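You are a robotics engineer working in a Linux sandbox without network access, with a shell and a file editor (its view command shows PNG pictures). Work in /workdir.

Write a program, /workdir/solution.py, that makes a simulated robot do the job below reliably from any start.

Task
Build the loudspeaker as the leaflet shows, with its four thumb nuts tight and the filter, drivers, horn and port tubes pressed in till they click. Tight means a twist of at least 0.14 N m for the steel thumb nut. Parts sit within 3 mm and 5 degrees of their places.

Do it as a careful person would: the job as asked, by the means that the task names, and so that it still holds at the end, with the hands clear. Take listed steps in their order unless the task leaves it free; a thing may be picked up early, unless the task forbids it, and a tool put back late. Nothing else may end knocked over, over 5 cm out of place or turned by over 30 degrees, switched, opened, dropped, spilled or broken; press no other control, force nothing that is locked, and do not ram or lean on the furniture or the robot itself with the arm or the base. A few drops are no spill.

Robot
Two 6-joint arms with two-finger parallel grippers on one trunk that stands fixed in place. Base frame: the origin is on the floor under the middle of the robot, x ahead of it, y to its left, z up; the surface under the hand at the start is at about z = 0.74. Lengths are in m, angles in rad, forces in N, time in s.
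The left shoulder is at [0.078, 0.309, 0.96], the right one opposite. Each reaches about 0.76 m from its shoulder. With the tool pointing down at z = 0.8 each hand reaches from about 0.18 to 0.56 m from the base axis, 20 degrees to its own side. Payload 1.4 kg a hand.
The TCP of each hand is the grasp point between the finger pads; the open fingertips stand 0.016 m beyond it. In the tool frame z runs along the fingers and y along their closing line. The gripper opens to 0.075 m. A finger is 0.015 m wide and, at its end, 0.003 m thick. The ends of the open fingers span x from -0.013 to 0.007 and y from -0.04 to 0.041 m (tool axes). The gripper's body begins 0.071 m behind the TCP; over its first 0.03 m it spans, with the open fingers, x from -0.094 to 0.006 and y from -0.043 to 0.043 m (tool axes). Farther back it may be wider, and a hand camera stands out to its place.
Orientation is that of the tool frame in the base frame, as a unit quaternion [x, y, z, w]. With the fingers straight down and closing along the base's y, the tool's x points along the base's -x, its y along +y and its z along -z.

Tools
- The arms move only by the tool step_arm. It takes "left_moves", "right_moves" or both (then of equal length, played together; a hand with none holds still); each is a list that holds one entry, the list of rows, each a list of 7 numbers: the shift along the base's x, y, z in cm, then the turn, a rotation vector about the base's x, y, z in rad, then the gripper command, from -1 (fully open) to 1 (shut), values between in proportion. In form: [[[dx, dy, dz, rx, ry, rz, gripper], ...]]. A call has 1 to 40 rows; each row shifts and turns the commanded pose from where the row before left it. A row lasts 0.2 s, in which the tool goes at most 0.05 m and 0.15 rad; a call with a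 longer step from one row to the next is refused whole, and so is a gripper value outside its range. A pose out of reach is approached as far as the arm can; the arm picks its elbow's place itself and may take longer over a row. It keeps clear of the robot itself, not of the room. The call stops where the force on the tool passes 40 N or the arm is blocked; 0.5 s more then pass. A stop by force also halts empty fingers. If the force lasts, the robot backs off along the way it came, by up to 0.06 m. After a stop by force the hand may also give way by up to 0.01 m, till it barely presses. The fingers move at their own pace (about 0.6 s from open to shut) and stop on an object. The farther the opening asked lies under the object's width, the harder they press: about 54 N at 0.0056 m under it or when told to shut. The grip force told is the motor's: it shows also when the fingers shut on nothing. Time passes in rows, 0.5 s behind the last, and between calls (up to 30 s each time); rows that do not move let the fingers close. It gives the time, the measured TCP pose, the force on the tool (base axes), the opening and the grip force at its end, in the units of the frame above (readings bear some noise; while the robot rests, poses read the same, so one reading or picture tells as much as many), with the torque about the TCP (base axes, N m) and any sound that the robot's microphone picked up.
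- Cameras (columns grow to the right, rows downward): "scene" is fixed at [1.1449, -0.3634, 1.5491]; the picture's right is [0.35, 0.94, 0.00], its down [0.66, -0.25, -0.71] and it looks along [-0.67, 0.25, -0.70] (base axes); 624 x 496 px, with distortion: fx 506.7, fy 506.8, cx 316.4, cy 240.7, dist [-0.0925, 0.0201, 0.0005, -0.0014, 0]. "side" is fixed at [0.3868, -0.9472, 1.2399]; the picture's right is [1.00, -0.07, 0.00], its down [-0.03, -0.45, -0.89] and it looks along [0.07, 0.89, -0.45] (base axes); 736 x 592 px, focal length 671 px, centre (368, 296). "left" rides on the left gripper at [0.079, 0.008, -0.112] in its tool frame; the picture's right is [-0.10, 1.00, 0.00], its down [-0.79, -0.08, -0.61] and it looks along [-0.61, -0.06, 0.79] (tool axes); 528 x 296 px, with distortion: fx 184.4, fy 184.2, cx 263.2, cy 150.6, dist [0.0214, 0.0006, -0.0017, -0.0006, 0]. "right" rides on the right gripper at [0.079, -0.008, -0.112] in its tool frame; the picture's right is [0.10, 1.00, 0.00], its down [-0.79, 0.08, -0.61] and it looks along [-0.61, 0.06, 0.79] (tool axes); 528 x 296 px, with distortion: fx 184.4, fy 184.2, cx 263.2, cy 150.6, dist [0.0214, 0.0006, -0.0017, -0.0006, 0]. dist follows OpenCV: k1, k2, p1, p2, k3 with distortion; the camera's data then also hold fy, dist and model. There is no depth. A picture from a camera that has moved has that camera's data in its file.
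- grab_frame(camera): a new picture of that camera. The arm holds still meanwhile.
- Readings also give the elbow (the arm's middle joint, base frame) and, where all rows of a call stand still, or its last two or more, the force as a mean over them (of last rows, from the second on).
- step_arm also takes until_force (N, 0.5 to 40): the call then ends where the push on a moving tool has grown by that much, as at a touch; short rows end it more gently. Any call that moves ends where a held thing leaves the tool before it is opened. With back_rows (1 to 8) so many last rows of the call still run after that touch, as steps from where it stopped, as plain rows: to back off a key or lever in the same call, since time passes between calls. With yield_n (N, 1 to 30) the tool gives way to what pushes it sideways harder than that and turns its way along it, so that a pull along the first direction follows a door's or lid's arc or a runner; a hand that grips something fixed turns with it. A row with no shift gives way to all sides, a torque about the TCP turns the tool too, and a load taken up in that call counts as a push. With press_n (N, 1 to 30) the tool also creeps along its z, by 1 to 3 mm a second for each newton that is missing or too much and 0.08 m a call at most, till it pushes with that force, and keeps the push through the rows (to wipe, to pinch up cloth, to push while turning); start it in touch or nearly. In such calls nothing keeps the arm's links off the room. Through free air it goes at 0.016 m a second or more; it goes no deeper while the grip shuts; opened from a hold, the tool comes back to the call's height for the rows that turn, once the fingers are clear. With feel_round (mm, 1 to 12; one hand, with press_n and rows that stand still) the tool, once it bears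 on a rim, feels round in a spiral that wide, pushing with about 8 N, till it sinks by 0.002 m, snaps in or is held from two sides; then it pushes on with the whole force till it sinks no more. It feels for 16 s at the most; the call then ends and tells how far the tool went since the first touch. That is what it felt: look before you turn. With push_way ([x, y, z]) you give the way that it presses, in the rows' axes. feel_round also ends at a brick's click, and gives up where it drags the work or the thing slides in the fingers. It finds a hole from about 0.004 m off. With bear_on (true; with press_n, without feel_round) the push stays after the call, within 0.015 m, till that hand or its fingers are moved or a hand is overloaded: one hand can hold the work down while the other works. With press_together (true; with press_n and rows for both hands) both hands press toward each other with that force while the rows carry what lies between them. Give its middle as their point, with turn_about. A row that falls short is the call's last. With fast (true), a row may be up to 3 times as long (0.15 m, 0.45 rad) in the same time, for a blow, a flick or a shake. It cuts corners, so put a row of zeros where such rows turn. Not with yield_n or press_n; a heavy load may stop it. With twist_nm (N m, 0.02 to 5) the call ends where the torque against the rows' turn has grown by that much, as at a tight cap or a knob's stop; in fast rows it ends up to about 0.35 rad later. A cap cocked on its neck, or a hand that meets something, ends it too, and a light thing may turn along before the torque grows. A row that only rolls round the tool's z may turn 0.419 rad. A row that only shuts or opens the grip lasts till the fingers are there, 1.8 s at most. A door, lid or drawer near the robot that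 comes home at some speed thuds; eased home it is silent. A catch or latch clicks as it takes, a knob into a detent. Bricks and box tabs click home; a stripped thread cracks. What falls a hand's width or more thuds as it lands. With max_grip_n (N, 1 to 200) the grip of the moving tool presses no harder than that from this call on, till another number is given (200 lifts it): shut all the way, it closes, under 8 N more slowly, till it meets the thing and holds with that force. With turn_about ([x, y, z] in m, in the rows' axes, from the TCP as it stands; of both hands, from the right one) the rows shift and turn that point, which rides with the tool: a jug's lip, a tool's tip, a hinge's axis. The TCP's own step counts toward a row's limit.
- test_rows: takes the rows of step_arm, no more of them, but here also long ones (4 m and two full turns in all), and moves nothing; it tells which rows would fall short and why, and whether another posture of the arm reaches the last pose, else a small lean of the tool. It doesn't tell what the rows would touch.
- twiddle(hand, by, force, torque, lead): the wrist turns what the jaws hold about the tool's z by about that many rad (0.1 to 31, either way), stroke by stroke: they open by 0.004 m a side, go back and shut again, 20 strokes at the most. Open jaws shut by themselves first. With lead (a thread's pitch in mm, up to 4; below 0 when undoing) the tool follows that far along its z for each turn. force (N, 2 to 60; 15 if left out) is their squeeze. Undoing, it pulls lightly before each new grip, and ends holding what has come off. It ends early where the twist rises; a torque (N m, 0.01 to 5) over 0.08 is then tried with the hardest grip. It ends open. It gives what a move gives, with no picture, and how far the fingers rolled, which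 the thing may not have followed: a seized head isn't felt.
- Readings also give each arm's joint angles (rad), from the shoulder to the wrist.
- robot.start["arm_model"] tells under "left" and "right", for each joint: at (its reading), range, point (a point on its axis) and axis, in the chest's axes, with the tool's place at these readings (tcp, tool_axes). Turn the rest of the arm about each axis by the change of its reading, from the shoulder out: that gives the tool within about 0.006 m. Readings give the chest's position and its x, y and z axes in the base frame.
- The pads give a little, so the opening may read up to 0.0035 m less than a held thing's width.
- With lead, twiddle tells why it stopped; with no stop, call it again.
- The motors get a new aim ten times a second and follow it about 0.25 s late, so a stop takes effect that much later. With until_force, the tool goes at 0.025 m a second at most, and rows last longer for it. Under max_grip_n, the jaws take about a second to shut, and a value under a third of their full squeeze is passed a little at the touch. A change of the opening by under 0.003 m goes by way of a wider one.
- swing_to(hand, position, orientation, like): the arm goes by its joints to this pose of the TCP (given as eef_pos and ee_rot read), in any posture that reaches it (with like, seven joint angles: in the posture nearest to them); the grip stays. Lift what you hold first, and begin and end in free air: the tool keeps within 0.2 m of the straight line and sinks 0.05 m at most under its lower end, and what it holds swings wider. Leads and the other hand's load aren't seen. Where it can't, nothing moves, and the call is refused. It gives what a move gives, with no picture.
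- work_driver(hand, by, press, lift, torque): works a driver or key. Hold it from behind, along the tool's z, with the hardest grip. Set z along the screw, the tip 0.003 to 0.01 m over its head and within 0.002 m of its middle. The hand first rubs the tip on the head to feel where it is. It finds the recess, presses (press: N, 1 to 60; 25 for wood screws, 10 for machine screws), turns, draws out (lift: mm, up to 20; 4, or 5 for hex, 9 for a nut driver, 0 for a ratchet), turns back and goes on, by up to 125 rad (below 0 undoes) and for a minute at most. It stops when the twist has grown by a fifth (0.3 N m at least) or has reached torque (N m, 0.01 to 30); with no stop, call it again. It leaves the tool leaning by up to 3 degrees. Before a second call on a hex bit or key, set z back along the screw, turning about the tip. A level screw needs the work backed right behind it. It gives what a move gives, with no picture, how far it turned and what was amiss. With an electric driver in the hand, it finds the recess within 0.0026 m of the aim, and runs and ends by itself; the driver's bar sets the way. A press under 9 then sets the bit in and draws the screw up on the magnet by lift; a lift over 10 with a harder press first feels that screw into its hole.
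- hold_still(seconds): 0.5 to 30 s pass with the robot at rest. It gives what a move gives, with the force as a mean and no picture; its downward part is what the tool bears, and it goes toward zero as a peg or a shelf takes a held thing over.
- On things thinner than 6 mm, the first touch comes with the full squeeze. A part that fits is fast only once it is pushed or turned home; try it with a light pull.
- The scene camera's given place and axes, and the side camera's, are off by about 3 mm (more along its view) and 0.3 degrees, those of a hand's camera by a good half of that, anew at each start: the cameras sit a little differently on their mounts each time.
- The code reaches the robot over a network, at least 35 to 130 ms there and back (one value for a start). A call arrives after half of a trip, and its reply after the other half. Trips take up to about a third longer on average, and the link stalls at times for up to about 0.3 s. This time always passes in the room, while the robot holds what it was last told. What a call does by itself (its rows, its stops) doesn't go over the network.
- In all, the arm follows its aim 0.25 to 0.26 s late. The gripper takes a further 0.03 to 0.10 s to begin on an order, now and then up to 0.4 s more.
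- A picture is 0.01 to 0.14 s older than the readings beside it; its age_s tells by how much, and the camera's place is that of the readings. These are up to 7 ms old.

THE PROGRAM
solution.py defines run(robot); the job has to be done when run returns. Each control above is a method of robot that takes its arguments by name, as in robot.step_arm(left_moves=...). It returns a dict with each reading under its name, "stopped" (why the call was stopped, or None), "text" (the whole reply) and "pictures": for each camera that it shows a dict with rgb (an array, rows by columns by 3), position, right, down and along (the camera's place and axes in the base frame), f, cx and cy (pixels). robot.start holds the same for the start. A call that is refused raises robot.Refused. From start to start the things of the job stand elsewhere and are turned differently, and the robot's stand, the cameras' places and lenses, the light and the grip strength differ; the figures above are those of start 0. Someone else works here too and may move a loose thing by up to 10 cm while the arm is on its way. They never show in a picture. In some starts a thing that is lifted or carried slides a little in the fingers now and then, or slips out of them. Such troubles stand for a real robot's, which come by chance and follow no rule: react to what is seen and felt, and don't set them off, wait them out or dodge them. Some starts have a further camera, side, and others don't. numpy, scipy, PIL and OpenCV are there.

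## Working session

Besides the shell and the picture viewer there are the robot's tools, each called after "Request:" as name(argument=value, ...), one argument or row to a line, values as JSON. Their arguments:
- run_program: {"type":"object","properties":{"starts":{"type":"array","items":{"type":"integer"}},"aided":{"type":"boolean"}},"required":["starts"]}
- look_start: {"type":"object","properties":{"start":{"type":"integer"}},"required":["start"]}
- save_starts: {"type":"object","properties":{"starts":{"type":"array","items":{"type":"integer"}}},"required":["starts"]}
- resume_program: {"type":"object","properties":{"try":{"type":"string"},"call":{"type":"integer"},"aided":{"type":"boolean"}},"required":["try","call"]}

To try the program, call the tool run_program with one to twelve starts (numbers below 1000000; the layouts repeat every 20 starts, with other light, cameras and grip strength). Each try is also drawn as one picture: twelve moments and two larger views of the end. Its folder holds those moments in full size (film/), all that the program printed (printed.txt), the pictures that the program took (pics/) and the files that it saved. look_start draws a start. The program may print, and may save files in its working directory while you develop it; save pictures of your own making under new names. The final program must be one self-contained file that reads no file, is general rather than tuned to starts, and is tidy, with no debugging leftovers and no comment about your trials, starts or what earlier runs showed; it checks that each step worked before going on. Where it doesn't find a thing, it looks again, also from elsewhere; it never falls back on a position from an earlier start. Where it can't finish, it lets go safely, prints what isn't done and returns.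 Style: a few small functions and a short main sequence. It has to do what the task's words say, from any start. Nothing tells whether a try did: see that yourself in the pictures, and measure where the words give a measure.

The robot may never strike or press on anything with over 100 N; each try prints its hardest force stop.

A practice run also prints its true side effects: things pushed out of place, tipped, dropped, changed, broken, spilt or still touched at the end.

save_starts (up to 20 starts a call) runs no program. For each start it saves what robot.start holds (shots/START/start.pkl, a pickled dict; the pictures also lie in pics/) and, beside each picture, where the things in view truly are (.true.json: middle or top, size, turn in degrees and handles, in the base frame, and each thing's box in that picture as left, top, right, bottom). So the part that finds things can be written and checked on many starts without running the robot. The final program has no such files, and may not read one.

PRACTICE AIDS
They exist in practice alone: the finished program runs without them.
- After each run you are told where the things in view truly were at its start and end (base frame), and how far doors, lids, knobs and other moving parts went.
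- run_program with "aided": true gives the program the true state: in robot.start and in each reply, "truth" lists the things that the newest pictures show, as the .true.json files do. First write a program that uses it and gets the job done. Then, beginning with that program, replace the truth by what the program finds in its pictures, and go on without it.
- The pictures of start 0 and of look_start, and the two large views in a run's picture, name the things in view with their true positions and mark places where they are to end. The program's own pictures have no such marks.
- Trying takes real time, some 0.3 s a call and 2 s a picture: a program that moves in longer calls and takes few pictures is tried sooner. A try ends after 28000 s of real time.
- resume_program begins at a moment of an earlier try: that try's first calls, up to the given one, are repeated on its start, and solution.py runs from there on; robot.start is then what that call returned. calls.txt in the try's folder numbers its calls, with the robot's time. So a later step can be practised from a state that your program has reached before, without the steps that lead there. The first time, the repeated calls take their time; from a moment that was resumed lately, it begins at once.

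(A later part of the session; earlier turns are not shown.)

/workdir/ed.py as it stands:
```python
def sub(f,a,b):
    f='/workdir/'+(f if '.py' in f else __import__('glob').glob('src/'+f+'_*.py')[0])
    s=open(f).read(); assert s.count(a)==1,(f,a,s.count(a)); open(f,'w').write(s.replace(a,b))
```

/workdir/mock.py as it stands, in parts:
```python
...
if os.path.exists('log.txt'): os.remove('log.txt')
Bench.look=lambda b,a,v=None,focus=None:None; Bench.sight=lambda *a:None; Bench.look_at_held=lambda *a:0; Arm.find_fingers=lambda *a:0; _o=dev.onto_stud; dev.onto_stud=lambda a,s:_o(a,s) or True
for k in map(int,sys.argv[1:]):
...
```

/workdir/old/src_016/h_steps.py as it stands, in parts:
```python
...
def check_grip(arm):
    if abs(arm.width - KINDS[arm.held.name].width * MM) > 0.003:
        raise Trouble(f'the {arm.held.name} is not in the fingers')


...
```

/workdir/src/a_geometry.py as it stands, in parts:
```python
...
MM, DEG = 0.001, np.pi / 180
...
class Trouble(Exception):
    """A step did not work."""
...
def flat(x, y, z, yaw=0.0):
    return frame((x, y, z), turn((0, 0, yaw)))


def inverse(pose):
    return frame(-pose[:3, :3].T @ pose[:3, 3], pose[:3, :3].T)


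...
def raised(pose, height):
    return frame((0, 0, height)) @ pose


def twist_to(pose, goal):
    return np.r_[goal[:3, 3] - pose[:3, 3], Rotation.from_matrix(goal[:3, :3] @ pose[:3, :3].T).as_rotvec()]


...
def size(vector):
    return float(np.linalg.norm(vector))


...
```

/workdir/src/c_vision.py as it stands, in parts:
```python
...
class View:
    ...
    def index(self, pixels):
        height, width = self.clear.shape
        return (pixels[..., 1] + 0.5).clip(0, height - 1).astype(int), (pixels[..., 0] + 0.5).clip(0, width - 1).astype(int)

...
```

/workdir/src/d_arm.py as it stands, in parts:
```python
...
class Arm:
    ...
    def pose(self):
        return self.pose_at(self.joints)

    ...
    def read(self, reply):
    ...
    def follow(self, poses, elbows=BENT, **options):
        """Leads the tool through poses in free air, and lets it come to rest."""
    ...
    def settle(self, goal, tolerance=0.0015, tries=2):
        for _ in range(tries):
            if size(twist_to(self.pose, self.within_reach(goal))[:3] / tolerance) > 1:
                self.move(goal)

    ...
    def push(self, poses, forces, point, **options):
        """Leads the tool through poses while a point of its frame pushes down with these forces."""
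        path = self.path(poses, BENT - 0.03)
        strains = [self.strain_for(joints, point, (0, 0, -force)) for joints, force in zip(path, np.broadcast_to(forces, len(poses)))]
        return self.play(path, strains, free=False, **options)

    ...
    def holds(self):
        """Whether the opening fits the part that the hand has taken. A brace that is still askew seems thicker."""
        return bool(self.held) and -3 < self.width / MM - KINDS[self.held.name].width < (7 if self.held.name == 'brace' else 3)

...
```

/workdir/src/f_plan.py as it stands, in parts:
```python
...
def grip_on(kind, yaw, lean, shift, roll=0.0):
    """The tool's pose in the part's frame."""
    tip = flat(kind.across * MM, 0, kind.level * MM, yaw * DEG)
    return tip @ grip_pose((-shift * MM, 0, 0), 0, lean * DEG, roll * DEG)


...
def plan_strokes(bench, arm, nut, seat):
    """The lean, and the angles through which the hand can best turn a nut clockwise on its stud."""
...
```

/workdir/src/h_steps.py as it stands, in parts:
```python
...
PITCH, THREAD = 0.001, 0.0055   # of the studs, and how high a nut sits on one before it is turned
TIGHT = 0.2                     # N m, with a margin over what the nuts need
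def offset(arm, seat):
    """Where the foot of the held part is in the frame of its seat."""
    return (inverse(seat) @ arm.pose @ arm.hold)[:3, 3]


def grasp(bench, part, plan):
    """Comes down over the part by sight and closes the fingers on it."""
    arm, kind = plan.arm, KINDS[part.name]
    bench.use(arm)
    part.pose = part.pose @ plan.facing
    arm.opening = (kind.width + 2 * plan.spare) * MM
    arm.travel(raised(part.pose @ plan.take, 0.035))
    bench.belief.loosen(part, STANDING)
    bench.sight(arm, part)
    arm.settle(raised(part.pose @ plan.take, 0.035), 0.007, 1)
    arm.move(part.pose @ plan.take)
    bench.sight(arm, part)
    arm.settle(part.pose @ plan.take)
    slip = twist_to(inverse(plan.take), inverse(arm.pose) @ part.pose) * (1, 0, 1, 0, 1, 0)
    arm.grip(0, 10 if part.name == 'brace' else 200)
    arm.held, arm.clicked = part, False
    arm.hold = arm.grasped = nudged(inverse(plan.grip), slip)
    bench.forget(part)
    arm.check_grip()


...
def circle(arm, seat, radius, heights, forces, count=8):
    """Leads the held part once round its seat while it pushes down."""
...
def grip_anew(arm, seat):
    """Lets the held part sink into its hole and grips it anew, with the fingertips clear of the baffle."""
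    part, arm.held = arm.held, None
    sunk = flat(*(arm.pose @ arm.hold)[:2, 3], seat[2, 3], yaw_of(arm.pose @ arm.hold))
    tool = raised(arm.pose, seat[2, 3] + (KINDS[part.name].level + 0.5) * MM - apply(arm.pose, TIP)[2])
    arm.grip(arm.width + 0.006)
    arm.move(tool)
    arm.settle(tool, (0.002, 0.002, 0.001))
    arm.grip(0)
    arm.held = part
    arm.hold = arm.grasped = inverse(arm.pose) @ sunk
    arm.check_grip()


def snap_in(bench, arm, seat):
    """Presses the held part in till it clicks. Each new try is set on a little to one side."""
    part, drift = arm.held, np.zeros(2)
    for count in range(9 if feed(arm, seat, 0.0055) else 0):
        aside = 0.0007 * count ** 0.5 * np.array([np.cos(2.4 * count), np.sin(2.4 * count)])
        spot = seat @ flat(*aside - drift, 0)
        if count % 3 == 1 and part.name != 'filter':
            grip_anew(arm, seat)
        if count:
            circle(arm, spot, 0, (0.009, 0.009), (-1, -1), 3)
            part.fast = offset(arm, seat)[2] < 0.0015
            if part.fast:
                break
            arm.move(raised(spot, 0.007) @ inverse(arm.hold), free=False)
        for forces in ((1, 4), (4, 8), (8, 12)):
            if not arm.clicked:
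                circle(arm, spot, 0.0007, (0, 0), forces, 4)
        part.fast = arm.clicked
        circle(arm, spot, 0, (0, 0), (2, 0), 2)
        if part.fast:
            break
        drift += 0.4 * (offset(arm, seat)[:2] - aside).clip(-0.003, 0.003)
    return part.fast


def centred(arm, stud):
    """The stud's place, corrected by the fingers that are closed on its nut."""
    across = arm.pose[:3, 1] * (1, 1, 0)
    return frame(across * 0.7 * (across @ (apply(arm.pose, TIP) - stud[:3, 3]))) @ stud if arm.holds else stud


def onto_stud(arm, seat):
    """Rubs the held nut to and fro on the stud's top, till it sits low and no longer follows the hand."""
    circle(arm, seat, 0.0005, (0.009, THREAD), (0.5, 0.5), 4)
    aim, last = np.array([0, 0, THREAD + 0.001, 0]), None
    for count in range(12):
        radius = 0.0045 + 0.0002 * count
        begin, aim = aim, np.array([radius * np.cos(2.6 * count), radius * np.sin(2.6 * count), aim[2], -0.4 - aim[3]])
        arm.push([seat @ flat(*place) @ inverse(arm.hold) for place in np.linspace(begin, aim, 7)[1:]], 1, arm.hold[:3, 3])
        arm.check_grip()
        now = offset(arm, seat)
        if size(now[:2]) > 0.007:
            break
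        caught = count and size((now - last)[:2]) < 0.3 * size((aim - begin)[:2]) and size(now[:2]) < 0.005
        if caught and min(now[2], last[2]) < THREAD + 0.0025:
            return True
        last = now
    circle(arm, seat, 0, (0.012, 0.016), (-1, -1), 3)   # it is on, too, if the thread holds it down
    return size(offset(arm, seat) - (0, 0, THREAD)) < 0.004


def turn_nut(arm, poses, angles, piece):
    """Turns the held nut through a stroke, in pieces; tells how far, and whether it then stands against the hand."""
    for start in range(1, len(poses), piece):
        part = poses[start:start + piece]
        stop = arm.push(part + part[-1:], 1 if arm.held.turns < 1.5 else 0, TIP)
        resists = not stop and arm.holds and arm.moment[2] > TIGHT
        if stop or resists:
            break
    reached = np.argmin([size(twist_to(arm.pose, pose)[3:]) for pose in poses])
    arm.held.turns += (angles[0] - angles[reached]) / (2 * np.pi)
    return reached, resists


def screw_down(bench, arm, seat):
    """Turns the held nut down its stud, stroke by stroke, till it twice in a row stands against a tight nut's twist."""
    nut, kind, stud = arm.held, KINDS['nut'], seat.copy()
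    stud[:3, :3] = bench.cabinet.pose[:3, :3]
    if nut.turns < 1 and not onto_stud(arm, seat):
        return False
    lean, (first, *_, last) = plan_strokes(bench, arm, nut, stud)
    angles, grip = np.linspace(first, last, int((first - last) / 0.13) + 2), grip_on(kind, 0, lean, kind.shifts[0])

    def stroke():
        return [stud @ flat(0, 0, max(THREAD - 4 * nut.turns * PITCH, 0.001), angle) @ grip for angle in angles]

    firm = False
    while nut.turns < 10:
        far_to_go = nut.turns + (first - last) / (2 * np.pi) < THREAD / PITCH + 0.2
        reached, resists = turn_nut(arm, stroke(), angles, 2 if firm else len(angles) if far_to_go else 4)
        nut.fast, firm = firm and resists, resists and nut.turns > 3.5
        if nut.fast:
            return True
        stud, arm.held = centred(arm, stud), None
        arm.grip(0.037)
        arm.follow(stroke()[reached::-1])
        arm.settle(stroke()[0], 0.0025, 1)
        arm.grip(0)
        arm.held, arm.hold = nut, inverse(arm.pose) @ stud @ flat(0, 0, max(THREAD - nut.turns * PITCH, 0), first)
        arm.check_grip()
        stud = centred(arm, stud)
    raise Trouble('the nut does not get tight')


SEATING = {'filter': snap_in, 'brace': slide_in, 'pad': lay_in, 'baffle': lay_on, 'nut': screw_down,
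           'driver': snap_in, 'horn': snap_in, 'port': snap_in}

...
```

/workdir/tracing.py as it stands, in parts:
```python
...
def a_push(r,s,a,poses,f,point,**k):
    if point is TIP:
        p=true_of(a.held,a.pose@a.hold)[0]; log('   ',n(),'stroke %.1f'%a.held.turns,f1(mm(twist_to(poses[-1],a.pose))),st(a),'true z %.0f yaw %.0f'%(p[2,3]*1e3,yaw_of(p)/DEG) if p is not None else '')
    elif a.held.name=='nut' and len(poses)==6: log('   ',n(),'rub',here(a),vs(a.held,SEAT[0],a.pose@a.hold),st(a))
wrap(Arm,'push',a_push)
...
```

```bash
cd /workdir && for s in 102 103 106 107 108 109; do echo "--- $s"; awk '/== checkpoint 6 /,/== checkpoint 10 /' runs/020_start$s/log.txt | grep "FAULT\|lined\|r0\.\|rub\|stroke 0.0\|TROUBLE" | cut -c1-110 | head -42; done | head -210
```

```text
--- 102
  #246 lined [-0.1 -1.0 11.3] cab [1.0 0.0 11.3] T[2.5 0.5 10.0 7.0 1.0]
FAULT nut aimed 2.5 mm off
    #248 r0.5 f0.5 [-1.2 -1.0 8.6] T[0.7 -2.6 8.0 7.0 1.0] w20.6 F[-0.9 -1.0 1.4] Mz0.04
    #249 rub [-1.1 1.1 6.0] T[0.6 -0.6 6.0 1.0 0.0] w20.6 F[3.5 -0.8 0.3] Mz0.09
    #250 rub [-1.1 -1.2 6.4] T[0.6 -0.6 6.0 -6.0 1.0] w20.6 F[-1.0 1.6 0.1] Mz-0.05
    #251 stroke 0.0 [-1.2 1.7 -0.9 0.2 0.4 0.1] w20.7 F[-6.1 -0.5 -0.7] Mz0.06 true z 833 yaw -70
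  #323 lined [-0.4 -0.8 23.6] cab [-209.9 -116.9 -55.4] T[-209.8 -118.3 -55.0 1.0 0.0]
  #340 lined [-0.5 1.1 12.2] cab [-0.9 0.8 12.2] T[0.4 0.7 12.0 -7.0 1.0]
FAULT nut aimed 2.5 mm off
    #342 r0.5 f0.5 [-0.8 -2.2 8.0] T[0.7 -3.3 8.0 -7.0 1.0] w20.2 F[-0.1 -0.2 2.6] Mz0.02
    #343 rub [1.8 -1.4 7.8] T[2.7 -3.2 8.0 0.0 1.0] w20.2 F[6.2 -2.9 1.2] Mz0.07
    #344 rub [-2.5 -0.4 5.9] T[-0.6 0.6 6.0 1.0 0.0] w20.5 F[-9.2 6.9 -1.6] Mz-0.63
    #345 rub [-2.6 -0.4 5.6] T[-0.6 0.6 6.0 -4.0 0.0] w20.5 F[1.1 -1.2 1.8] Mz0.10
    #346 stroke 0.0 [-0.9 1.4 -0.7 0.6 0.2 0.1] w20.5 F[-5.8 0.6 0.1] Mz0.03 true z 833 yaw 40
  #477 lined [-0.1 -1.2 24.9] cab [-117.8 -117.2 -54.0] T[-117.8 -117.3 -54.0 -0.0 1.0]
  #493 lined [0.2 0.4 10.8] cab [-0.2 0.4 10.8] T[1.2 0.3 10.0 -3.0 1.0]
    #494 r0.5 f0.5 [-0.3 -0.1 6.5] T[0.2 0.2 6.0 -4.0 0.0] w20.8 F[5.9 -3.5 2.1] Mz0.01
    #495 rub [-0.6 1.1 6.2] T[0.2 0.2 6.0 3.0 0.0] w20.8 F[1.3 -1.9 -0.3] Mz0.07
    #496 rub [-1.9 -0.3 5.8] T[0.2 0.2 6.0 -4.0 0.0] w20.8 F[-11.2 5.0 -3.1] Mz-0.05
    #497 stroke 0.0 [-0.5 0.7 -0.8 1.0 0.4 0.1] w20.8 F[1.9 -1.2 1.7] Mz0.06 true z 833 yaw 11
  #575 lined [-0.3 0.2 10.5] cab [-0.3 -0.3 10.5] T[-0.2 -0.2 10.0 4.0 0.0]
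    #576 r0.5 f0.5 [-0.7 0.9 6.4] T[-0.2 -0.2 6.0 4.0 0.0] w20.3 F[2.8 -0.4 2.0] Mz0.04
    #577 rub [-0.5 1.7 6.1] T[-0.2 -0.2 6.0 -5.0 0.0] w20.3 F[4.1 -2.0 2.3] Mz0.07
    #578 rub [-0.0 -0.4 6.4] T[-0.2 -0.2 6.0 3.0 0.0] w20.3 F[4.6 0.7 1.4] Mz-0.13
    #579 stroke 0.0 [0.1 0.0 -0.2 -0.2 -0.1 0.2] w20.3 F[-4.8 -2.3 -0.3] Mz0.07 true z 833 yaw -50
--- 103
  #224 lined [0.3 0.3 11.0] cab [-0.4 0.2 11.0] T[-0.6 0.3 10.0 2.0 1.0]
FAULT nut aimed 2.5 mm off
    #226 r0.5 f0.5 [-1.9 1.3 6.9] T[-1.7 1.3 6.0 2.0 0.0] w20.4 F[9.7 -1.4 3.0] Mz0.05
    #227 rub [-1.7 1.6 5.7] T[-1.7 1.3 6.0 -6.0 0.0] w20.4 F[5.7 -1.1 1.4] Mz0.04
    #228 rub [-2.1 -0.9 6.3] T[-1.6 0.3 6.0 2.0 0.0] w20.4 F[0.2 0.8 -0.1] Mz-0.03
    #229 stroke 0.0 [-1.6 -0.8 -0.5 0.4 0.6 0.2] w20.4 F[-3.9 0.5 0.0] Mz0.00 true z 832 yaw -75
  #301 lined [-0.0 -0.7 23.0] cab [-211.7 -113.9 -56.0] T[-210.9 -111.5 -56.0 -3.0 1.0]
  #318 lined [-0.9 1.4 6.9] cab [-1.3 0.9 6.9] T[0.6 0.7 7.0 2.0 0.0]
FAULT nut aimed 2.5 mm off
    #320 r0.5 f0.5 [-1.2 3.2 7.5] T[1.4 2.7 8.0 2.0 1.0] w20.5 F[-12.7 6.6 -1.0] Mz0.07
    #321 rub [2.4 3.4 7.4] T[4.5 1.9 8.0 -6.0 1.0] w20.3 F[4.7 -2.8 2.4] Mz0.03
    #322 rub [-3.8 3.4 7.5] T[-0.6 3.6 8.0 2.0 1.0] w20.3 F[-11.2 6.1 -0.3] Mz-0.07
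    #323 rub [2.6 1.1 7.5] T[5.6 -0.1 8.0 -6.0 0.0] w20.3 F[5.8 -3.1 1.1] Mz0.05
    #324 rub [-1.2 6.7 7.2] T[2.2 6.8 8.0 2.0 1.0] w20.3 F[-6.0 4.0 -0.6] Mz-0.08
    #325 rub [-1.8 0.1 5.5] T[0.6 -0.3 6.0 -5.0 0.0] w20.3 F[-1.6 1.4 0.5] Mz0.03
    #326 rub [-2.9 1.3 5.2] T[0.6 -0.3 6.0 -2.0 0.0] w20.6 F[-13.2 6.1 0.0] Mz-0.45
    #327 stroke 0.0 [-1.5 1.7 0.1 0.3 0.3 -0.4] w20.6 F[-6.3 1.0 0.5] Mz0.00 true z 833 yaw 22
  #458 lined [-0.6 -0.2 25.4] cab [-120.6 -114.0 -53.7] T[-117.8 -113.5 -53.0 -5.0 0.0]
  #473 lined [-0.6 -0.6 12.3] cab [0.3 -0.8 12.3] T[3.5 0.0 12.0 0.0 0.0]
    #474 r0.5 f0.5 [-0.9 0.9 5.9] T[1.4 0.9 6.0 0.0 0.0] w20.7 F[-7.4 2.1 -1.9] Mz0.06
    #475 rub [-0.5 1.7 5.5] T[1.4 0.9 6.0 7.0 0.0] w20.7 F[3.6 -3.5 2.4] Mz0.00
    #476 rub [-1.8 -1.0 5.8] T[1.4 0.9 6.0 0.0 0.0] w20.7 F[0.8 1.3 1.8] Mz-0.10
    #477 rub [-1.0 1.2 5.4] T[1.4 0.9 6.0 6.0 0.0] w20.7 F[-3.6 0.6 2.2] Mz0.03
    #478 stroke 0.0 [-1.6 -0.9 -1.8 -0.4 -0.4 0.1] w20.3 F[-1.9 1.4 1.3] Mz0.09 true z 832 yaw -5
  #551 lined [0.2 -0.5 11.0] cab [0.5 0.0 11.0] T[-0.5 0.1 10.0 -5.0 0.0]
    #552 r0.5 f0.5 [-0.2 0.1 6.8] T[-0.4 -0.9 6.0 -6.0 0.0] w20.6 F[8.6 -1.5 4.8] Mz0.03
    #553 rub [-0.2 1.5 5.7] T[-0.4 -0.9 6.0 1.0 0.0] w20.6 F[2.9 -1.2 2.6] Mz0.10
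    #554 rub [0.2 -0.6 6.0] T[-0.4 -0.9 6.0 -7.0 0.0] w20.5 F[-3.9 1.5 0.6] Mz-0.03
    #555 stroke 0.0 [0.1 -0.7 -1.3 -0.4 -0.7 0.6] w20.5 F[-3.5 -1.8 1.4] Mz0.06 true z 833 yaw -44
--- 106
  #274 lined [-0.7 0.4 12.3] cab [-0.3 -0.8 12.3] T[1.2 -0.8 12.0 1.0 1.0]
FAULT nut aimed 2.5 mm off
    #276 r0.5 f0.5 [1.1 -1.4 8.2] T[2.2 -2.8 8.0 0.0 0.0] w20.6 F[5.6 0.3 2.5] Mz0.01
    #277 rub [-1.3 1.8 6.5] T[0.2 -0.8 6.0 -7.0 0.0] w20.6 F[10.2 -1.2 0.0] Mz0.08
    #278 rub [-1.6 -2.0 5.7] T[0.2 -0.8 6.0 -1.0 0.0] w20.8 F[-3.4 0.8 0.3] Mz-0.45
    #279 rub [-2.0 0.6 5.4] T[0.2 -0.8 6.0 7.0 0.0] w20.8 F[-4.4 -1.5 1.2] Mz0.08
    #280 stroke 0.0 [-1.3 0.8 -1.0 0.3 0.4 -0.2] w20.7 F[1.8 -0.2 -0.2] Mz0.07 true z 832 yaw -92
  #352 lined [-0.8 -0.5 25.0] cab [-213.1 -113.1 -54.2] T[-212.2 -113.9 -53.0 7.0 1.0]
  #369 lined [0.1 0.4 13.9] cab [-0.1 0.4 13.9] T[0.9 -1.2 14.0 1.0 1.0]
FAULT nut aimed 2.5 mm off
    #371 r0.5 f0.5 [-1.4 1.3 5.8] T[-0.1 -0.2 6.0 1.0 0.0] w20.5 F[6.4 -4.2 4.1] Mz0.03
    #372 rub [-1.7 2.5 5.5] T[-0.1 -0.2 6.0 -7.0 0.0] w20.5 F[9.8 -5.3 1.1] Mz0.08
    #373 rub [-2.0 0.5 5.6] T[-0.1 -0.2 6.0 0.0 0.0] w20.5 F[-2.4 2.0 -1.5] Mz-0.13
    #374 stroke 0.0 [-0.6 1.1 -0.3 0.2 0.1 0.6] w20.5 F[-4.9 1.1 0.1] Mz0.03 true z 833 yaw 42
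  #505 lined [-1.2 0.2 23.5] cab [-122.3 -113.7 -55.6] T[-122.2 -114.9 -55.0 7.0 1.0]
  #522 lined [0.1 0.8 6.4] cab [-0.7 0.5 6.4] T[-0.2 -0.8 6.0 4.0 0.0]
    #523 r0.5 f0.5 [-0.8 0.8 6.4] T[-0.2 -0.8 6.0 4.0 0.0] w20.5 F[-1.7 0.6 -2.1] Mz-0.03
    #524 rub [-1.0 1.1 6.4] T[-0.2 -0.8 6.0 -5.0 0.0] w20.7 F[6.3 -5.4 -0.5] Mz0.09
    #525 rub [-2.3 -0.6 6.4] T[-0.2 -0.8 6.0 4.0 0.0] w20.7 F[-5.1 4.6 -2.4] Mz-0.06
    #526 stroke 0.0 [-0.3 -0.2 0.0 0.8 0.9 -0.3] w20.7 F[-14.3 3.0 -2.3] Mz0.03 true z 832 yaw 6
  #608 lined [-1.0 -0.1 10.4] cab [-0.1 -1.0 10.4] T[-0.8 -1.2 10.0 -6.0 0.0]
    #609 r0.5 f0.5 [-0.2 0.4 6.0] T[-0.8 0.8 6.0 -5.0 0.0] w20.5 F[3.1 -0.7 0.9] Mz0.03
    #610 rub [-1.5 0.6 5.9] T[-0.8 0.8 6.0 2.0 0.0] w20.5 F[4.5 -1.7 1.4] Mz0.11
    #611 rub [-0.1 -2.5 6.2] T[-0.8 -0.2 6.0 -5.0 0.0] w20.5 F[-10.3 2.8 -1.9] Mz-0.08
    #612 rub [-1.4 0.1 5.4] T[-0.8 0.8 6.0 3.0 0.0] w20.3 F[-7.0 0.2 -0.6] Mz0.08
    #613 rub [-1.1 -0.5 5.6] T[-0.8 0.8 6.0 -1.0 0.0] w20.9 F[-12.2 1.8 -0.9] Mz-0.63
    #614 stroke 0.0 [0.1 2.3 1.0 0.1 0.3 0.3] w20.7 F[-9.2 -3.1 -1.4] Mz0.10 true z 833 yaw -64
--- 107
  #225 lined [-1.1 -0.1 13.5] cab [0.2 -1.1 13.5] T[3.0 -3.0 11.0 0.0 1.0]
FAULT nut aimed 2.5 mm off
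    #227 r0.5 f0.5 [-1.8 1.1 7.8] T[1.0 0.0 6.0 0.0 0.0] w20.4 F[4.0 -0.4 3.1] Mz-0.01
    #228 rub [-2.1 2.0 6.6] T[2.0 0.0 6.0 6.0 0.0] w20.4 F[5.7 -2.6 1.5] Mz0.04
    #229 rub [-2.3 0.2 6.7] T[2.0 0.0 6.0 0.0 0.0] w20.5 F[1.6 1.3 0.8] Mz-0.09
    #230 stroke 0.0 [-1.8 -0.6 -0.2 0.3 0.5 0.1] w20.4 F[-9.5 -0.9 1.3] Mz-0.04 true z 832 yaw -74
  #301 lined [0.5 0.2 22.7] cab [-204.6 -106.7 -56.4] T[-204.0 -107.0 -55.0 -7.0 0.0]
  #320 lined [0.4 0.5 12.6] cab [0.1 0.7 12.6] T[2.0 2.0 12.0 7.0 1.0]
FAULT nut aimed 2.5 mm off
    #322 r0.5 f0.5 [0.9 1.7 8.7] T[2.0 1.0 8.0 7.0 1.0] w20.3 F[5.1 -4.1 3.2] Mz0.01
    #323 rub [4.0 3.3 7.1] T[5.0 1.0 8.0 -1.0 1.0] w20.3 F[-6.1 1.4 0.9] Mz0.09
    #324 rub [-2.1 2.9 7.8] T[-0.0 3.0 8.0 7.0 1.0] w20.3 F[-5.4 4.3 0.2] Mz-0.08
    #325 rub [3.5 1.4 7.8] T[5.0 0.0 8.0 -1.0 1.0] w20.3 F[5.0 -3.7 1.8] Mz0.12
    #326 rub [0.0 4.7 7.5] T[2.0 5.0 8.0 7.0 1.0] w20.3 F[-9.6 6.6 -0.7] Mz-0.09
    #327 rub [1.1 0.4 7.7] T[3.0 0.0 8.0 -1.0 1.0] w20.3 F[2.8 -0.5 1.6] Mz0.06
    #328 rub [2.0 4.6 7.7] T[4.0 4.0 8.0 6.0 1.0] w20.3 F[-10.5 5.2 -1.1] Mz-0.07
    #329 rub [-3.0 0.8 5.6] T[-1.0 0.0 6.0 -1.0 0.0] w20.3 F[-3.7 0.5 -1.1] Mz0.07
    #330 rub [-4.7 1.6 6.1] T[-1.0 0.0 6.0 3.0 0.0] w20.3 F[-9.3 6.4 0.0] Mz-0.63
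    #331 rub [-4.3 2.4 5.5] T[-1.0 0.0 6.0 -2.0 0.0] w20.3 F[-3.6 -0.7 1.6] Mz0.05
    #332 rub [-4.7 -0.6 6.0] T[-1.0 0.0 6.0 7.0 1.0] w20.3 F[-8.8 5.4 0.1] Mz-0.05
    #333 rub [-4.3 2.7 5.8] T[-1.0 0.0 6.0 -1.0 0.0] w20.3 F[0.8 -2.6 1.6] Mz0.04
    #334 rub [-5.1 -0.6 5.7] T[-1.0 1.0 6.0 -7.0 1.0] w20.3 F[-5.7 4.3 0.1] Mz-0.08
    #335 r0.0 f-1.0 [3.1 1.8 22.9] T[6.0 2.0 23.0 -7.0 2.0] w20.3 F[-2.1 1.5 -0.7] Mz0.00
  #340 lined [0.5 -0.7 9.6] cab [0.7 -0.3 9.6] T[4.0 1.0 9.0 -7.0 0.0]
    #341 r0.5 f0.5 [-0.4 -0.5 9.1] T[3.0 1.0 8.0 -7.0 0.0] w20.3 F[-11.4 6.3 -0.4] Mz-0.04
    #342 rub [2.4 1.2 9.4] T[5.0 0.0 8.0 0.0 1.0] w20.3 F[9.5 -4.3 0.4] Mz0.04
    #343 rub [-4.2 1.0 8.7] T[-1.0 3.0 8.0 -7.0 0.0] w20.5 F[-5.7 4.5 0.1] Mz-0.06
    #344 rub [-4.3 1.2 6.9] T[-2.0 1.0 6.0 2.0 0.0] w20.5 F[-1.0 -0.2 2.0] Mz0.16
    #345 stroke 0.0 [-1.8 3.4 2.9 0.7 -0.1 0.1] w20.5 F[-4.6 0.7 1.5] Mz0.08 true z 833 yaw 30
#451 t=935 TROUBLE dev.Trouble: the nut is not where it was < sight < grasp < grasp_low < move_part < fit_part
  #464 lined [0.4 0.8 24.0] cab [-113.7 -106.6 -55.2] T[-114.0 -108.0 -54.0 -7.0 0.0]
  #480 lined [-0.7 -0.1 12.9] cab [-0.2 -0.7 12.9] T[1.0 0.0 12.0 -1.0 0.0]
    #481 r0.5 f0.5 [-1.2 0.6 6.8] T[-0.0 0.0 6.0 -1.0 0.0] w20.7 F[2.5 -2.7 1.6] Mz0.02
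    #482 rub [-0.7 1.6 6.8] T[-0.0 0.0 6.0 5.0 0.0] w20.7 F[9.7 -6.1 0.6] Mz0.07
    #483 rub [-1.9 -0.1 6.6] T[-0.0 0.0 6.0 -1.0 0.0] w20.7 F[-8.6 4.9 -0.8] Mz-0.05
    #484 stroke 0.0 [-0.7 2.0 -0.3 0.6 0.3 -0.0] w20.7 F[-10.7 4.4 -0.6] Mz0.06 true z 832 yaw -3
  #556 lined [-0.1 0.1 9.5] cab [-0.2 -0.0 9.5] T[1.0 1.0 8.0 -2.0 0.0]
    #557 r0.5 f0.5 [-0.8 0.0 7.4] T[-0.0 1.0 6.0 -2.0 0.0] w20.4 F[1.0 -0.3 1.8] Mz0.06
    #558 rub [-1.3 1.2 6.4] T[-0.0 1.0 6.0 6.0 0.0] w20.4 F[3.1 -1.6 2.4] Mz0.09
    #559 rub [-0.7 -0.9 6.1] T[-0.0 1.0 6.0 -2.0 0.0] w20.4 F[-11.6 2.3 -0.7] Mz-0.08
    #560 stroke 0.0 [-0.9 0.9 0.7 0.3 0.1 -0.1] w20.4 F[-10.9 -3.5 -1.1] Mz0.05 true z 833 yaw -46
--- 108
  #210 lined [-0.1 -0.0 11.5] cab [0.0 -0.1 11.5] T[2.0 0.0 10.0 0.0 1.0]
FAULT nut aimed 2.5 mm off
    #212 r0.5 f0.5 [-0.9 1.6 7.2] T[1.0 -1.0 6.0 -1.0 0.0] w20.7 F[8.2 -0.5 2.6] Mz0.06
    #213 rub [-1.0 2.2 6.1] T[1.0 -1.0 6.0 7.0 0.0] w20.7 F[5.2 -2.0 1.0] Mz0.05
    #214 rub [-0.9 -0.1 6.2] T[1.0 -1.0 6.0 0.0 0.0] w20.7 F[-0.7 1.5 1.3] Mz-0.07
    #215 stroke 0.0 [-1.1 0.2 -0.7 0.6 0.4 0.4] w20.7 F[-2.3 0.1 0.4] Mz0.07 true z 833 yaw -74
  #286 lined [-0.7 -0.6 23.7] cab [-200.8 -105.0 -55.5] T[-200.0 -105.0 -55.0 -6.0 0.0]
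  #303 lined [1.8 -1.5 15.2] cab [2.3 -0.4 15.2] T[3.0 1.0 15.0 -7.0 0.0]
FAULT nut aimed 2.5 mm off
    #305 r0.5 f0.5 [-1.1 1.3 5.7] T[-1.0 0.0 6.0 -7.0 0.0] w20.2 F[0.4 -1.8 2.4] Mz0.05
    #306 rub [-1.3 2.1 5.3] T[-1.0 0.0 6.0 0.0 0.0] w20.2 F[8.3 -6.5 1.0] Mz0.10
    #307 rub [-1.7 0.4 5.3] T[-1.0 0.0 6.0 -7.0 0.0] w20.2 F[-2.3 2.5 -1.4] Mz-0.13
    #308 stroke 0.0 [-1.4 1.0 -0.3 0.5 0.1 -0.1] w20.2 F[-0.7 0.2 0.9] Mz-0.01 true z 833 yaw 29
  #415 lined [-0.4 -0.5 24.5] cab [-109.3 -105.0 -54.5] T[-108.0 -107.0 -55.0 -7.0 1.0]
  #430 lined [-0.3 0.3 11.3] cab [-0.4 -0.1 11.3] T[-0.0 -1.0 11.0 -1.0 1.0]
    #431 r0.5 f0.5 [-0.2 0.6 7.0] T[-0.0 0.0 6.0 -2.0 0.0] w20.2 F[9.6 -4.5 1.5] Mz0.01
    #432 rub [-0.2 1.5 6.2] T[-0.0 0.0 6.0 5.0 0.0] w20.2 F[10.4 -5.8 0.5] Mz0.05
    #433 rub [-1.8 -0.1 5.8] T[-0.0 0.0 6.0 -2.0 0.0] w20.2 F[-6.0 4.4 -2.2] Mz-0.07
    #434 stroke 0.0 [-0.7 -0.7 -1.4 0.2 0.6 -0.1] w20.2 F[3.8 -0.9 2.0] Mz0.06 true z 832 yaw -3
  #508 lined [-0.9 -1.2 15.4] cab [0.9 -1.1 15.4] T[1.0 -1.0 15.0 7.0 0.0]
    #509 r0.5 f0.5 [-0.3 0.9 6.9] T[-0.0 0.0 6.0 6.0 0.0] w20.4 F[1.2 -1.0 1.3] Mz-0.01
    #510 rub [-0.3 1.3 6.0] T[-0.0 0.0 6.0 -2.0 0.0] w20.4 F[6.7 -1.9 3.3] Mz0.10
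    #511 rub [-0.3 -0.9 5.9] T[-0.0 0.0 6.0 6.0 0.0] w20.4 F[-6.6 2.6 -0.4] Mz0.00
    #512 stroke 0.0 [-0.1 0.2 -0.8 -0.3 -0.3 0.3] w20.4 F[-4.8 -2.4 -0.4] Mz0.06 true z 833 yaw -44
--- 109
  #206 lined [0.9 0.6 11.7] cab [-0.7 0.8 11.7] T[0.0 1.0 10.0 -2.0 1.0]
FAULT nut aimed 2.5 mm off
    #208 r0.5 f0.5 [1.9 3.2 9.0] T[3.0 3.0 8.0 -2.0 0.0] w20.6 F[-0.3 0.8 1.3] Mz0.04
    #209 rub [2.4 8.0 8.4] T[4.0 6.0 8.0 5.0 1.0] w20.6 F[9.4 0.2 0.3] Mz0.10
    #210 rub [0.3 2.8 7.8] T[2.0 3.0 8.0 -2.0 1.0] w20.6 F[-8.5 1.0 0.6] Mz-0.06
    #211 rub [5.5 5.3 8.0] T[7.0 4.0 8.0 5.0 0.0] w20.6 F[-8.7 -1.9 0.2] Mz0.01
    #212 rub [-2.2 4.3 8.0] T[0.0 3.0 8.0 -2.0 1.0] w20.6 F[-1.5 -0.6 0.7] Mz-0.02
    #213 rub [4.6 1.3 7.7] T[6.0 1.0 8.0 5.0 0.0] w20.6 F[-6.1 0.4 0.5] Mz0.06
    #214 rub [1.8 7.1 8.4] T[4.0 6.0 8.0 -2.0 1.0] w20.6 F[4.7 -0.7 -2.1] Mz-0.05
    #215 rub [2.2 -1.2 7.8] T[4.0 -2.0 8.0 5.0 1.0] w20.5 F[-6.9 0.2 -0.4] Mz0.06
    #216 rub [4.5 6.4 7.8] T[6.0 4.0 8.0 -2.0 0.0] w20.5 F[-5.7 -2.0 -0.1] Mz-0.03
    #217 rub [-0.1 1.4 8.1] T[2.0 1.0 8.0 6.0 1.0] w20.5 F[4.7 1.4 1.1] Mz0.02
    #218 rub [4.4 3.1 8.0] T[6.0 2.0 8.0 -2.0 1.0] w20.5 F[-5.5 -0.6 0.0] Mz-0.05
    #219 rub [-0.9 6.3 7.9] T[1.0 6.0 8.0 5.0 1.0] w20.5 F[6.3 0.8 0.4] Mz0.01
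    #220 rub [2.5 -0.3 7.7] T[4.0 0.0 8.0 -2.0 1.0] w20.5 F[-9.9 0.2 -0.3] Mz-0.09
    #221 r0.0 f-1.0 [2.6 5.3 18.3] T[4.0 3.0 18.0 -2.0 1.0] w20.5 F[-0.1 0.7 -2.0] Mz0.04
  #225 lined [-0.8 -0.1 10.9] cab [0.2 -0.8 10.9] T[2.0 -1.0 9.0 -2.0 1.0]
FAULT nut aimed 2.5 mm off
    #227 r0.5 f0.5 [3.1 0.8 9.3] T[4.0 0.0 8.0 -2.0 1.0] w20.5 F[8.5 0.2 3.1] Mz0.02
    #228 rub [2.3 2.4 8.2] T[4.0 1.0 8.0 5.0 0.0] w20.5 F[-6.7 -1.8 -1.0] Mz0.07
    #229 rub [1.9 -0.8 8.3] T[3.0 0.0 8.0 -2.0 1.0] w20.5 F[2.4 1.8 3.6] Mz-0.04
    #230 rub [5.4 -0.3 8.6] T[7.0 -1.0 8.0 5.0 0.0] w20.5 F[4.3 0.0 2.6] Mz0.02
    #231 rub [-0.0 0.3 8.4] T[2.0 0.0 8.0 -2.0 1.0] w20.5 F[3.7 1.1 0.9] Mz-0.04
    #232 rub [-0.3 -0.3 7.0] T[0.0 0.0 7.0 6.0 1.0] w20.5 F[-7.8 -1.0 0.6] Mz0.09
    #233 stroke 0.0 [-1.5 0.8 -0.3 0.8 0.9 -0.1] w20.5 F[-5.2 -0.2 0.4] Mz0.03 true z 832 yaw -75
#301 t=585 TROUBLE dev.Trouble: the nut is not where it was < sight < grasp < grasp_low < move_part < fit_part
  #315 lined [-1.2 -0.6 24.4] cab [-214.1 -102.5 -55.5] T[-214.0 -101.0 -55.0 0.0 1.0]
  #330 lined [-1.2 -0.1 12.2] cab [-1.0 -0.7 12.2] T[1.0 -1.0 12.0 -1.0 1.0]
    #331 r0.5 f0.5 [-1.4 0.4 5.4] T[-0.0 0.0 6.0 0.0 0.0] w20.3 F[-1.5 -1.1 2.1] Mz0.05
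    #332 rub [-1.8 1.5 5.0] T[-0.0 0.0 6.0 6.0 0.0] w20.3 F[-4.6 0.6 1.1] Mz0.05
    #333 rub [-2.8 -1.0 5.3] T[-0.0 0.0 6.0 -1.0 0.0] w20.3 F[-5.5 3.4 -1.2] Mz-0.09
    #334 rub [-2.1 1.3 5.2] T[-0.0 0.0 6.0 7.0 0.0] w20.3 F[1.6 -0.8 1.6] Mz0.05
    #335 stroke 0.0 [-1.2 0.9 -1.1 0.7 0.5 0.3] w20.3 F[-13.7 2.5 0.1] Mz0.06 true z 833 yaw 34
  #444 lined [-1.7 0.4 24.5] cab [-122.9 -101.3 -55.3] T[-122.0 -101.0 -54.0 7.0 0.0]
  #459 lined [0.0 0.6 11.0] cab [-0.6 0.3 11.0] T[2.0 -1.0 11.0 -3.0 1.0]
    #460 r0.5 f0.5 [-1.0 1.4 5.7] T[1.0 0.0 6.0 -3.0 0.0] w20.7 F[2.8 -1.2 1.8] Mz0.05
    #461 rub [-0.4 2.2 5.7] T[1.0 0.0 6.0 3.0 0.0] w20.7 F[9.5 -6.7 1.2] Mz0.07
    #462 rub [-2.0 0.1 5.2] T[1.0 0.0 6.0 -3.0 0.0] w20.7 F[-7.9 6.0 -0.8] Mz-0.07
    #463 stroke 0.0 [-1.1 1.5 -2.1 1.2 0.5 -0.1] w20.7 F[-4.2 2.1 -0.7] Mz0.05 true z 832 yaw -5
  #537 lined [-0.6 -0.2 12.9] cab [-0.1 -0.6 12.9] T[-0.0 -1.0 12.0 -3.0 1.0]
    #538 r0.5 f0.5 [-0.8 0.1 6.0] T[-1.0 -1.0 6.0 -3.0 0.0] w20.7 F[-5.1 0.3 -0.1] Mz0.04
    #539 rub [-0.6 0.9 5.6] T[-1.0 -1.0 6.0 4.0 0.0] w20.7 F[3.9 -1.1 3.2] Mz0.09
```

```bash
cd /workdir && cp -r src old/src_020 && cat > e1.py <<'EOF'
from ed import sub
sub('d', "-3 < self.width / MM", "-4.5 < self.width / MM")
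sub('h', "    arm.settle(part.pose @ plan.take)\n", "    arm.settle(part.pose @ plan.take, tries=5)\n")
sub('h', "arm.settle(tool, (0.002, 0.002, 0.001))", "arm.settle(tool, (0.002, 0.002, 0.001), 4)")
sub('h', "        aside = 0.0007 * count ** 0.5 * np.array([np.cos(2.4 * count), np.sin(2.4 * count)])\n", "        aside = 0.0007 * scatter(count)\n")
sub('h', '''def grasp(bench, part, plan):''', '''def scatter(count):
    """Points that spread evenly round the origin, the nearest first."""
    return count ** 0.5 * np.array([np.cos(2.4 * count), np.sin(2.4 * count)])


def grasp(bench, part, plan):''')
s = open('src/h_steps.py').read()
a, b = s.index('def onto_stud('), s.index('def turn_nut(')
s = s[:a] + '''def onto_stud(arm, stud, angles):
    """Turns the held nut through a stroke as it circles on the stud, till a light pull shows that the thread holds it."""
    phases = np.linspace(0, 1.4, len(angles)).clip(0, 1) * np.pi
    loop = 0.003 * np.sin(phases)[:, None] * np.c_[np.cos(3 * phases), np.sin(3 * phases)]
    for count in range(5):
        spots = [stud @ flat(*point + 0.001 * scatter(count), 0, angle) for point, angle in zip(loop, angles)]
        circle(arm, spots[0], 0.0005, (0.009, THREAD), (0.5, 0.5), 4)
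        arm.push([raised(spot, THREAD) @ inverse(arm.hold) for spot in spots], 1, arm.hold[:3, 3])
        circle(arm, spots[-1], 0, (0.012, 0.016), (-1, -1), 3)
        if size(offset(arm, stud) - (0, 0, THREAD)) < 0.0065:
            circle(arm, spots[-1], 0, (THREAD, THREAD), (0, 0), 3)
            arm.held.turns += (angles[0] - angles[-1]) / (2 * np.pi)
            return True
        arm.follow([raised(spot, 0.016) @ inverse(arm.hold) for spot in spots[::-1]], free=False)
    return False


''' + s[b:]
a, b = s.index('def screw_down('), s.index('SEATING = {')
s = s[:a] + '''def screw_down(bench, arm, seat):
    """Turns the held nut down its stud, stroke by stroke, till it twice in a row stands against a tight nut's twist."""
    nut, kind, stud = arm.held, KINDS['nut'], seat.copy()
    stud[:3, :3] = bench.cabinet.pose[:3, :3]
    lean, (first, *_, last) = plan_strokes(bench, arm, nut, stud)
    angles, grip = np.linspace(first, last, int((first - last) / 0.13) + 2), grip_on(kind, 0, lean, kind.shifts[0])

    def stroke():
        return [stud @ flat(0, 0, max(THREAD - 4 * nut.turns * PITCH, 0.001), angle) @ grip for angle in angles]

    if nut.turns < 1 and not onto_stud(arm, stud, angles):
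        return False
    firm = False
    while nut.turns < 10 and not nut.fast:
        stud, arm.held = centred(arm, stud), None
        arm.grip(0.037)
        arm.follow(stroke()[nearest(arm, stroke())::-1])
        arm.settle(stroke()[0], 0.0025, 1)
        arm.grip(0)
        arm.held, arm.hold = nut, inverse(arm.pose) @ stud @ flat(0, 0, max(THREAD - nut.turns * PITCH, 0), first)
        arm.check_grip()
        stud = centred(arm, stud)
        far_to_go = nut.turns + (first - last) / (2 * np.pi) < THREAD / PITCH + 0.2
        resists = turn_nut(arm, stroke(), 2 if firm else len(angles) if far_to_go else 4)
        nut.turns += (first - angles[nearest(arm, stroke())]) / (2 * np.pi)
        nut.fast, firm = firm and resists, resists and nut.turns > 3.5
    if not nut.fast:
        raise Trouble('the nut does not get tight')
    return True


''' + s[b:]
a, b = s.index('def turn_nut('), s.index('def screw_down(')
s = s[:a] + '''def nearest(arm, poses):
    """Which of these poses the hand's turn is nearest to."""
    return np.argmin([size(twist_to(arm.pose, pose)[3:]) for pose in poses])


def turn_nut(arm, poses, piece):
    """Turns the held nut through a stroke, in pieces; tells whether it came to stand against the hand."""
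    for start in range(1, len(poses), piece):
        part = poses[start:start + piece]
        if arm.push(part + part[-1:], 1 if arm.held.turns < 1.5 else 0, TIP):
            return False
        if arm.holds and arm.moment[2] > TIGHT:
            return True
    return False


''' + s[b:]
open('src/h_steps.py', 'w').write(s)
sub('tracing.py', "elif a.held.name=='nut' and len(poses)==6:", "elif a.held.name=='nut' and len(poses)>4:")
sub('mock.py', "dev.onto_stud=lambda a,s:_o(a,s) or True", "dev.onto_stud=lambda a,s,g:_o(a,s,g) or True")
EOF
python3 e1.py && grep -n "def nearest\|nearest(" src/*.py; grep -n "def raised" -A4 src/a_geometry.py; grep -n "def flat" -A4 src/a_geometry.py; cat dev.py
```

```text
src/e_bench.py:29:    def nearest_arm(self, pose):
src/h_steps.py:208:def nearest(arm, poses):
src/h_steps.py:240:        arm.follow(stroke()[nearest(arm, stroke())::-1])
src/h_steps.py:248:        nut.turns += (first - angles[nearest(arm, stroke())]) / (2 * np.pi)
53:def raised(pose, height):
54-    return frame((0, 0, height)) @ pose
55-
56-
57-def twist_to(pose, goal):
37:def flat(x, y, z, yaw=0.0):
38-    return frame((x, y, z), turn((0, 0, yaw)))
39-
40-
41-def inverse(pose):
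"""development harness: loads src/*.py into one namespace, logs calls, checkpoints"""
import glob,os,pickle,sys,time,json,traceback
os.environ.setdefault('OMP_NUM_THREADS','1'); os.environ.setdefault('OPENBLAS_NUM_THREADS','1')
for _f in sorted(glob.glob('/workdir/src/*.py')): exec(compile(open(_f).read(),_f,'exec'))
cv2.setNumThreads(1)
np.set_printoptions(precision=1,suppress=True,linewidth=200)
from PIL import Image
SHAPES['cabinet']=cabinet_shape()
KIND={'plywood speaker cabinet':'cabinet','plywood brace':'brace','felt pad':'pad','speaker baffle':'baffle','filter module':'filter','steel thumb nut':'nut','cone driver':'driver','treble horn':'horn'}
LOG=[None]
def log(*a):
    if LOG[0] is None: LOG[0]=open('log.txt','a')
    LOG[0].write(' '.join(map(str,a))+'\n'); LOG[0].flush()
def packed(r):
    r=dict(r); r['pictures']={c:dict(p,rgb=cv2.imencode('.jpg',p['rgb'],[cv2.IMWRITE_JPEG_QUALITY,98,cv2.IMWRITE_JPEG_SAMPLING_FACTOR,cv2.IMWRITE_JPEG_SAMPLING_FACTOR_444])[1]) for c,p in (r.get('pictures') or {}).items()}; return r
def unpacked(c):
    for p in (c[2].get('pictures') or {}).values():
        if p['rgb'].ndim<3: p['rgb']=cv2.imdecode(p['rgb'],1)
    return c
class Spy:
    def __init__(s,robot,n=0):
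        s.r=robot; s.start=robot.start; s.Refused=robot.Refused; s.n=n; s.truth=robot.start.get('truth'); s.f=open('calls.pkl','wb'); s.last=robot.start
        pickle.dump(('start',{},robot.start),s.f)
    def __getstate__(s): return {}
    def __getattr__(s,name):
        if name.startswith('_'): raise AttributeError(name)
        def call(**k):
            try: r=getattr(s.r,name)(**k)
            except s.Refused as e: log('REFUSED',name,e); raise
            s.n+=1; pickle.dump((name,k,packed(r)),s.f); s.f.flush()
            if r.get('truth'): s.truth=r['truth']
            if 'clock' in r:
                s.last=r
                extra=[l for l in r['text'].split('\n') if l.split(':')[0] not in r or not any(l.startswith(p) for p in ('left','right','clock','chest'))]
                extra=[l for l in extra if l.strip() and not l.startswith('truth')]
                opt={a:b for a,b in k.items() if 'moves' not in a}
                if extra or r['stopped'] or 'out of reach' in r['text']: log(f'  #{s.n} t={r["clock"]} {name} {opt} stopped={r["stopped"]} |',' | '.join(extra)[:600])
            return r
        return call
def truth_things(T):
    out=[Thing(KIND[t['name']],flat(*t['centre'][:2],t['foot_top_z'][0],(t['yaw']+90)*DEG)) for t in T if t['name'] in KIND]
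    g=lambda n:[t for t in out if t.name==n]
    h=g('horn')[0].pose; f=g('filter')[0].pose
    out+=[Thing('left tray',h@flat(-.1,0,-.008)),Thing('right tray',f@flat(.02,.059,-.008))]+[Thing('port',h@flat(0,y,0)) for y in (.07,-.07)]
    return out
def from_truth(b,T):
    for t in truth_things(T): b.put(t,spread(2 if 'tray' in t.name else .6,.2,.05,.5))
def overlay(view,k=3):
    im=cv2.resize(view.image.clip(0,255).astype(np.uint8),None,fx=k,fy=k,interpolation=cv2.INTER_CUBIC)
    for name,good in (('marks',(0,255,0)),('held_marks',(0,255,255))):
        m=getattr(view,name,None)
        if m is None: continue
        for p,t in zip(m.pixels,m.trust): cv2.circle(im,tuple(int(v) for v in ((p+.5)*k-.5)*16),14,good if t>.5 else (255,0,0),-1,cv2.LINE_AA,4)
    return im[::-1,::-1]
def show(spy,view,name=''):
    os.makedirs('ov',exist_ok=True); Image.fromarray(overlay(view,2)).save(f'ov/{spy.n:04d}{name}.jpg',quality=90)
def checkpoint(spy,state,name):
    pickle.dump((spy.n,state),open(f'ck_{name}.pkl','wb')); log(f'== checkpoint {name} at call {spy.n} t={spy.last.get("clock")}')
def restore(robot,path):
    n,b=pickle.load(open(path,'rb')); spy=Spy(robot,n); b.left.robot=b.right.robot=spy; return spy,b
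def mm(t): t=np.asarray(t); return np.r_[t[:3]*1000,t[3:]/DEG]
def calls(run):
    f=open(f'/workdir/runs/{run}/calls.pkl','rb'); out=[]
    while True:
        try: out.append(unpacked(pickle.load(f)))
        except EOFError: return out
```

```bash
cd /workdir && cat > e1.py <<'EOF'
from ed import sub
sub('h', "    while nut.turns < 10 and not nut.fast:\n", "    for _ in range(int(20 * np.pi / (first - last))):\n")
sub('h', '''    if not nut.fast:
        raise Trouble('the nut does not get tight')
    return True
''', '''        if nut.fast:
            return True
    raise Trouble('the nut does not get tight')
''')
EOF
python3 e1.py && sed -n 188,256p src/h_steps.py && time python3 mock.py 5 12 2>&1 | tail -20
```

```text
    return frame(across * 0.7 * (across @ (apply(arm.pose, TIP) - stud[:3, 3]))) @ stud if arm.holds else stud


def onto_stud(arm, stud, angles):
    """Turns the held nut through a stroke as it circles on the stud, till a light pull shows that the thread holds it."""
    phases = np.linspace(0, 1.4, len(angles)).clip(0, 1) * np.pi
    loop = 0.003 * np.sin(phases)[:, None] * np.c_[np.cos(3 * phases), np.sin(3 * phases)]
    for count in range(5):
        spots = [stud @ flat(*point + 0.001 * scatter(count), 0, angle) for point, angle in zip(loop, angles)]
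        circle(arm, spots[0], 0.0005, (0.009, THREAD), (0.5, 0.5), 4)
        arm.push([raised(spot, THREAD) @ inverse(arm.hold) for spot in spots], 1, arm.hold[:3, 3])
        circle(arm, spots[-1], 0, (0.012, 0.016), (-1, -1), 3)
        if size(offset(arm, stud) - (0, 0, THREAD)) < 0.0065:
            circle(arm, spots[-1], 0, (THREAD, THREAD), (0, 0), 3)
            arm.held.turns += (angles[0] - angles[-1]) / (2 * np.pi)
            return True
        arm.follow([raised(spot, 0.016) @ inverse(arm.hold) for spot in spots[::-1]], free=False)
    return False


def nearest(arm, poses):
    """Which of these poses the hand's turn is nearest to."""
    return np.argmin([size(twist_to(arm.pose, pose)[3:]) for pose in poses])


def turn_nut(arm, poses, piece):
    """Turns the held nut through a stroke, in pieces; tells whether it came to stand against the hand."""
    for start in range(1, len(poses), piece):
        part = poses[start:start + piece]
        if arm.push(part + part[-1:], 1 if arm.held.turns < 1.5 else 0, TIP):
            return False
        if arm.holds and arm.moment[2] > TIGHT:
            return True
    return False


def screw_down(bench, arm, seat):
    """Turns the held nut down its stud, stroke by stroke, till it twice in a row stands against a tight nut's twist."""
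    nut, kind, stud = arm.held, KINDS['nut'], seat.copy()
    stud[:3, :3] = bench.cabinet.pose[:3, :3]
    lean, (first, *_, last) = plan_strokes(bench, arm, nut, stud)
    angles, grip = np.linspace(first, last, int((first - last) / 0.13) + 2), grip_on(kind, 0, lean, kind.shifts[0])

    def stroke():
        return [stud @ flat(0, 0, max(THREAD - 4 * nut.turns * PITCH, 0.001), angle) @ grip for angle in angles]

    if nut.turns < 1 and not onto_stud(arm, stud, angles):
        return False
    firm = False
    for _ in range(int(20 * np.pi / (first - last))):
        stud, arm.held = centred(arm, stud), None
        arm.grip(0.037)
        arm.follow(stroke()[nearest(arm, stroke())::-1])
        arm.settle(stroke()[0], 0.0025, 1)
        arm.grip(0)
        arm.held, arm.hold = nut, inverse(arm.pose) @ stud @ flat(0, 0, max(THREAD - nut.turns * PITCH, 0), first)
        arm.check_grip()
        stud = centred(arm, stud)
        far_to_go = nut.turns + (first - last) / (2 * np.pi) < THREAD / PITCH + 0.2
        resists = turn_nut(arm, stroke(), 2 if firm else len(angles) if far_to_go else 4)
        nut.turns += (first - angles[nearest(arm, stroke())]) / (2 * np.pi)
        nut.fast, firm = firm and resists, resists and nut.turns > 3.5
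        if nut.fast:
            return True
    raise Trouble('the nut does not get tight')


SEATING = {'filter': snap_in, 'brace': slide_in, 'pad': lay_in, 'baffle': lay_on, 'nut': screw_down,
           'driver': snap_in, 'horn': snap_in, 'port': snap_in}
5 driver {591: -4, 592: -2}
5 driver {608: -4, 609: -4}
5 driver {623: -4, 624: -4}
5 horn {649: -4, 650: -2}
5 port {666: -5, 667: -3}
5 port {681: -6, 682: -3}
5 calls 685 clock 1658 least elbow 0.62
12 filter {24: -6}
12 nut {168: -2}
12 nut {238: -2, 242: -2, 246: -2, 250: -2, 254: -2, 264: -2, 268: -3, 272: -4, 276: -4, 280: -4}
12 nut {401: -3}
12 nut {462: -1, 466: -1, 470: -1, 474: -1, 478: -1, 488: -2, 492: -3, 496: -4, 500: -4}
12 driver {578: -4, 579: -4}
12 driver {604: -4, 605: -2}
12 driver {621: -4, 622: -4}
12 driver {637: -4, 638: -2}
12 horn {663: -4, 664: -2}
12 port {690: -4}
12 port {706: -5, 707: -3}
12 calls 710 clock 1691 least elbow 0.66
real	1m49.432s
user	1m48.915s
sys	0m0.196s
```

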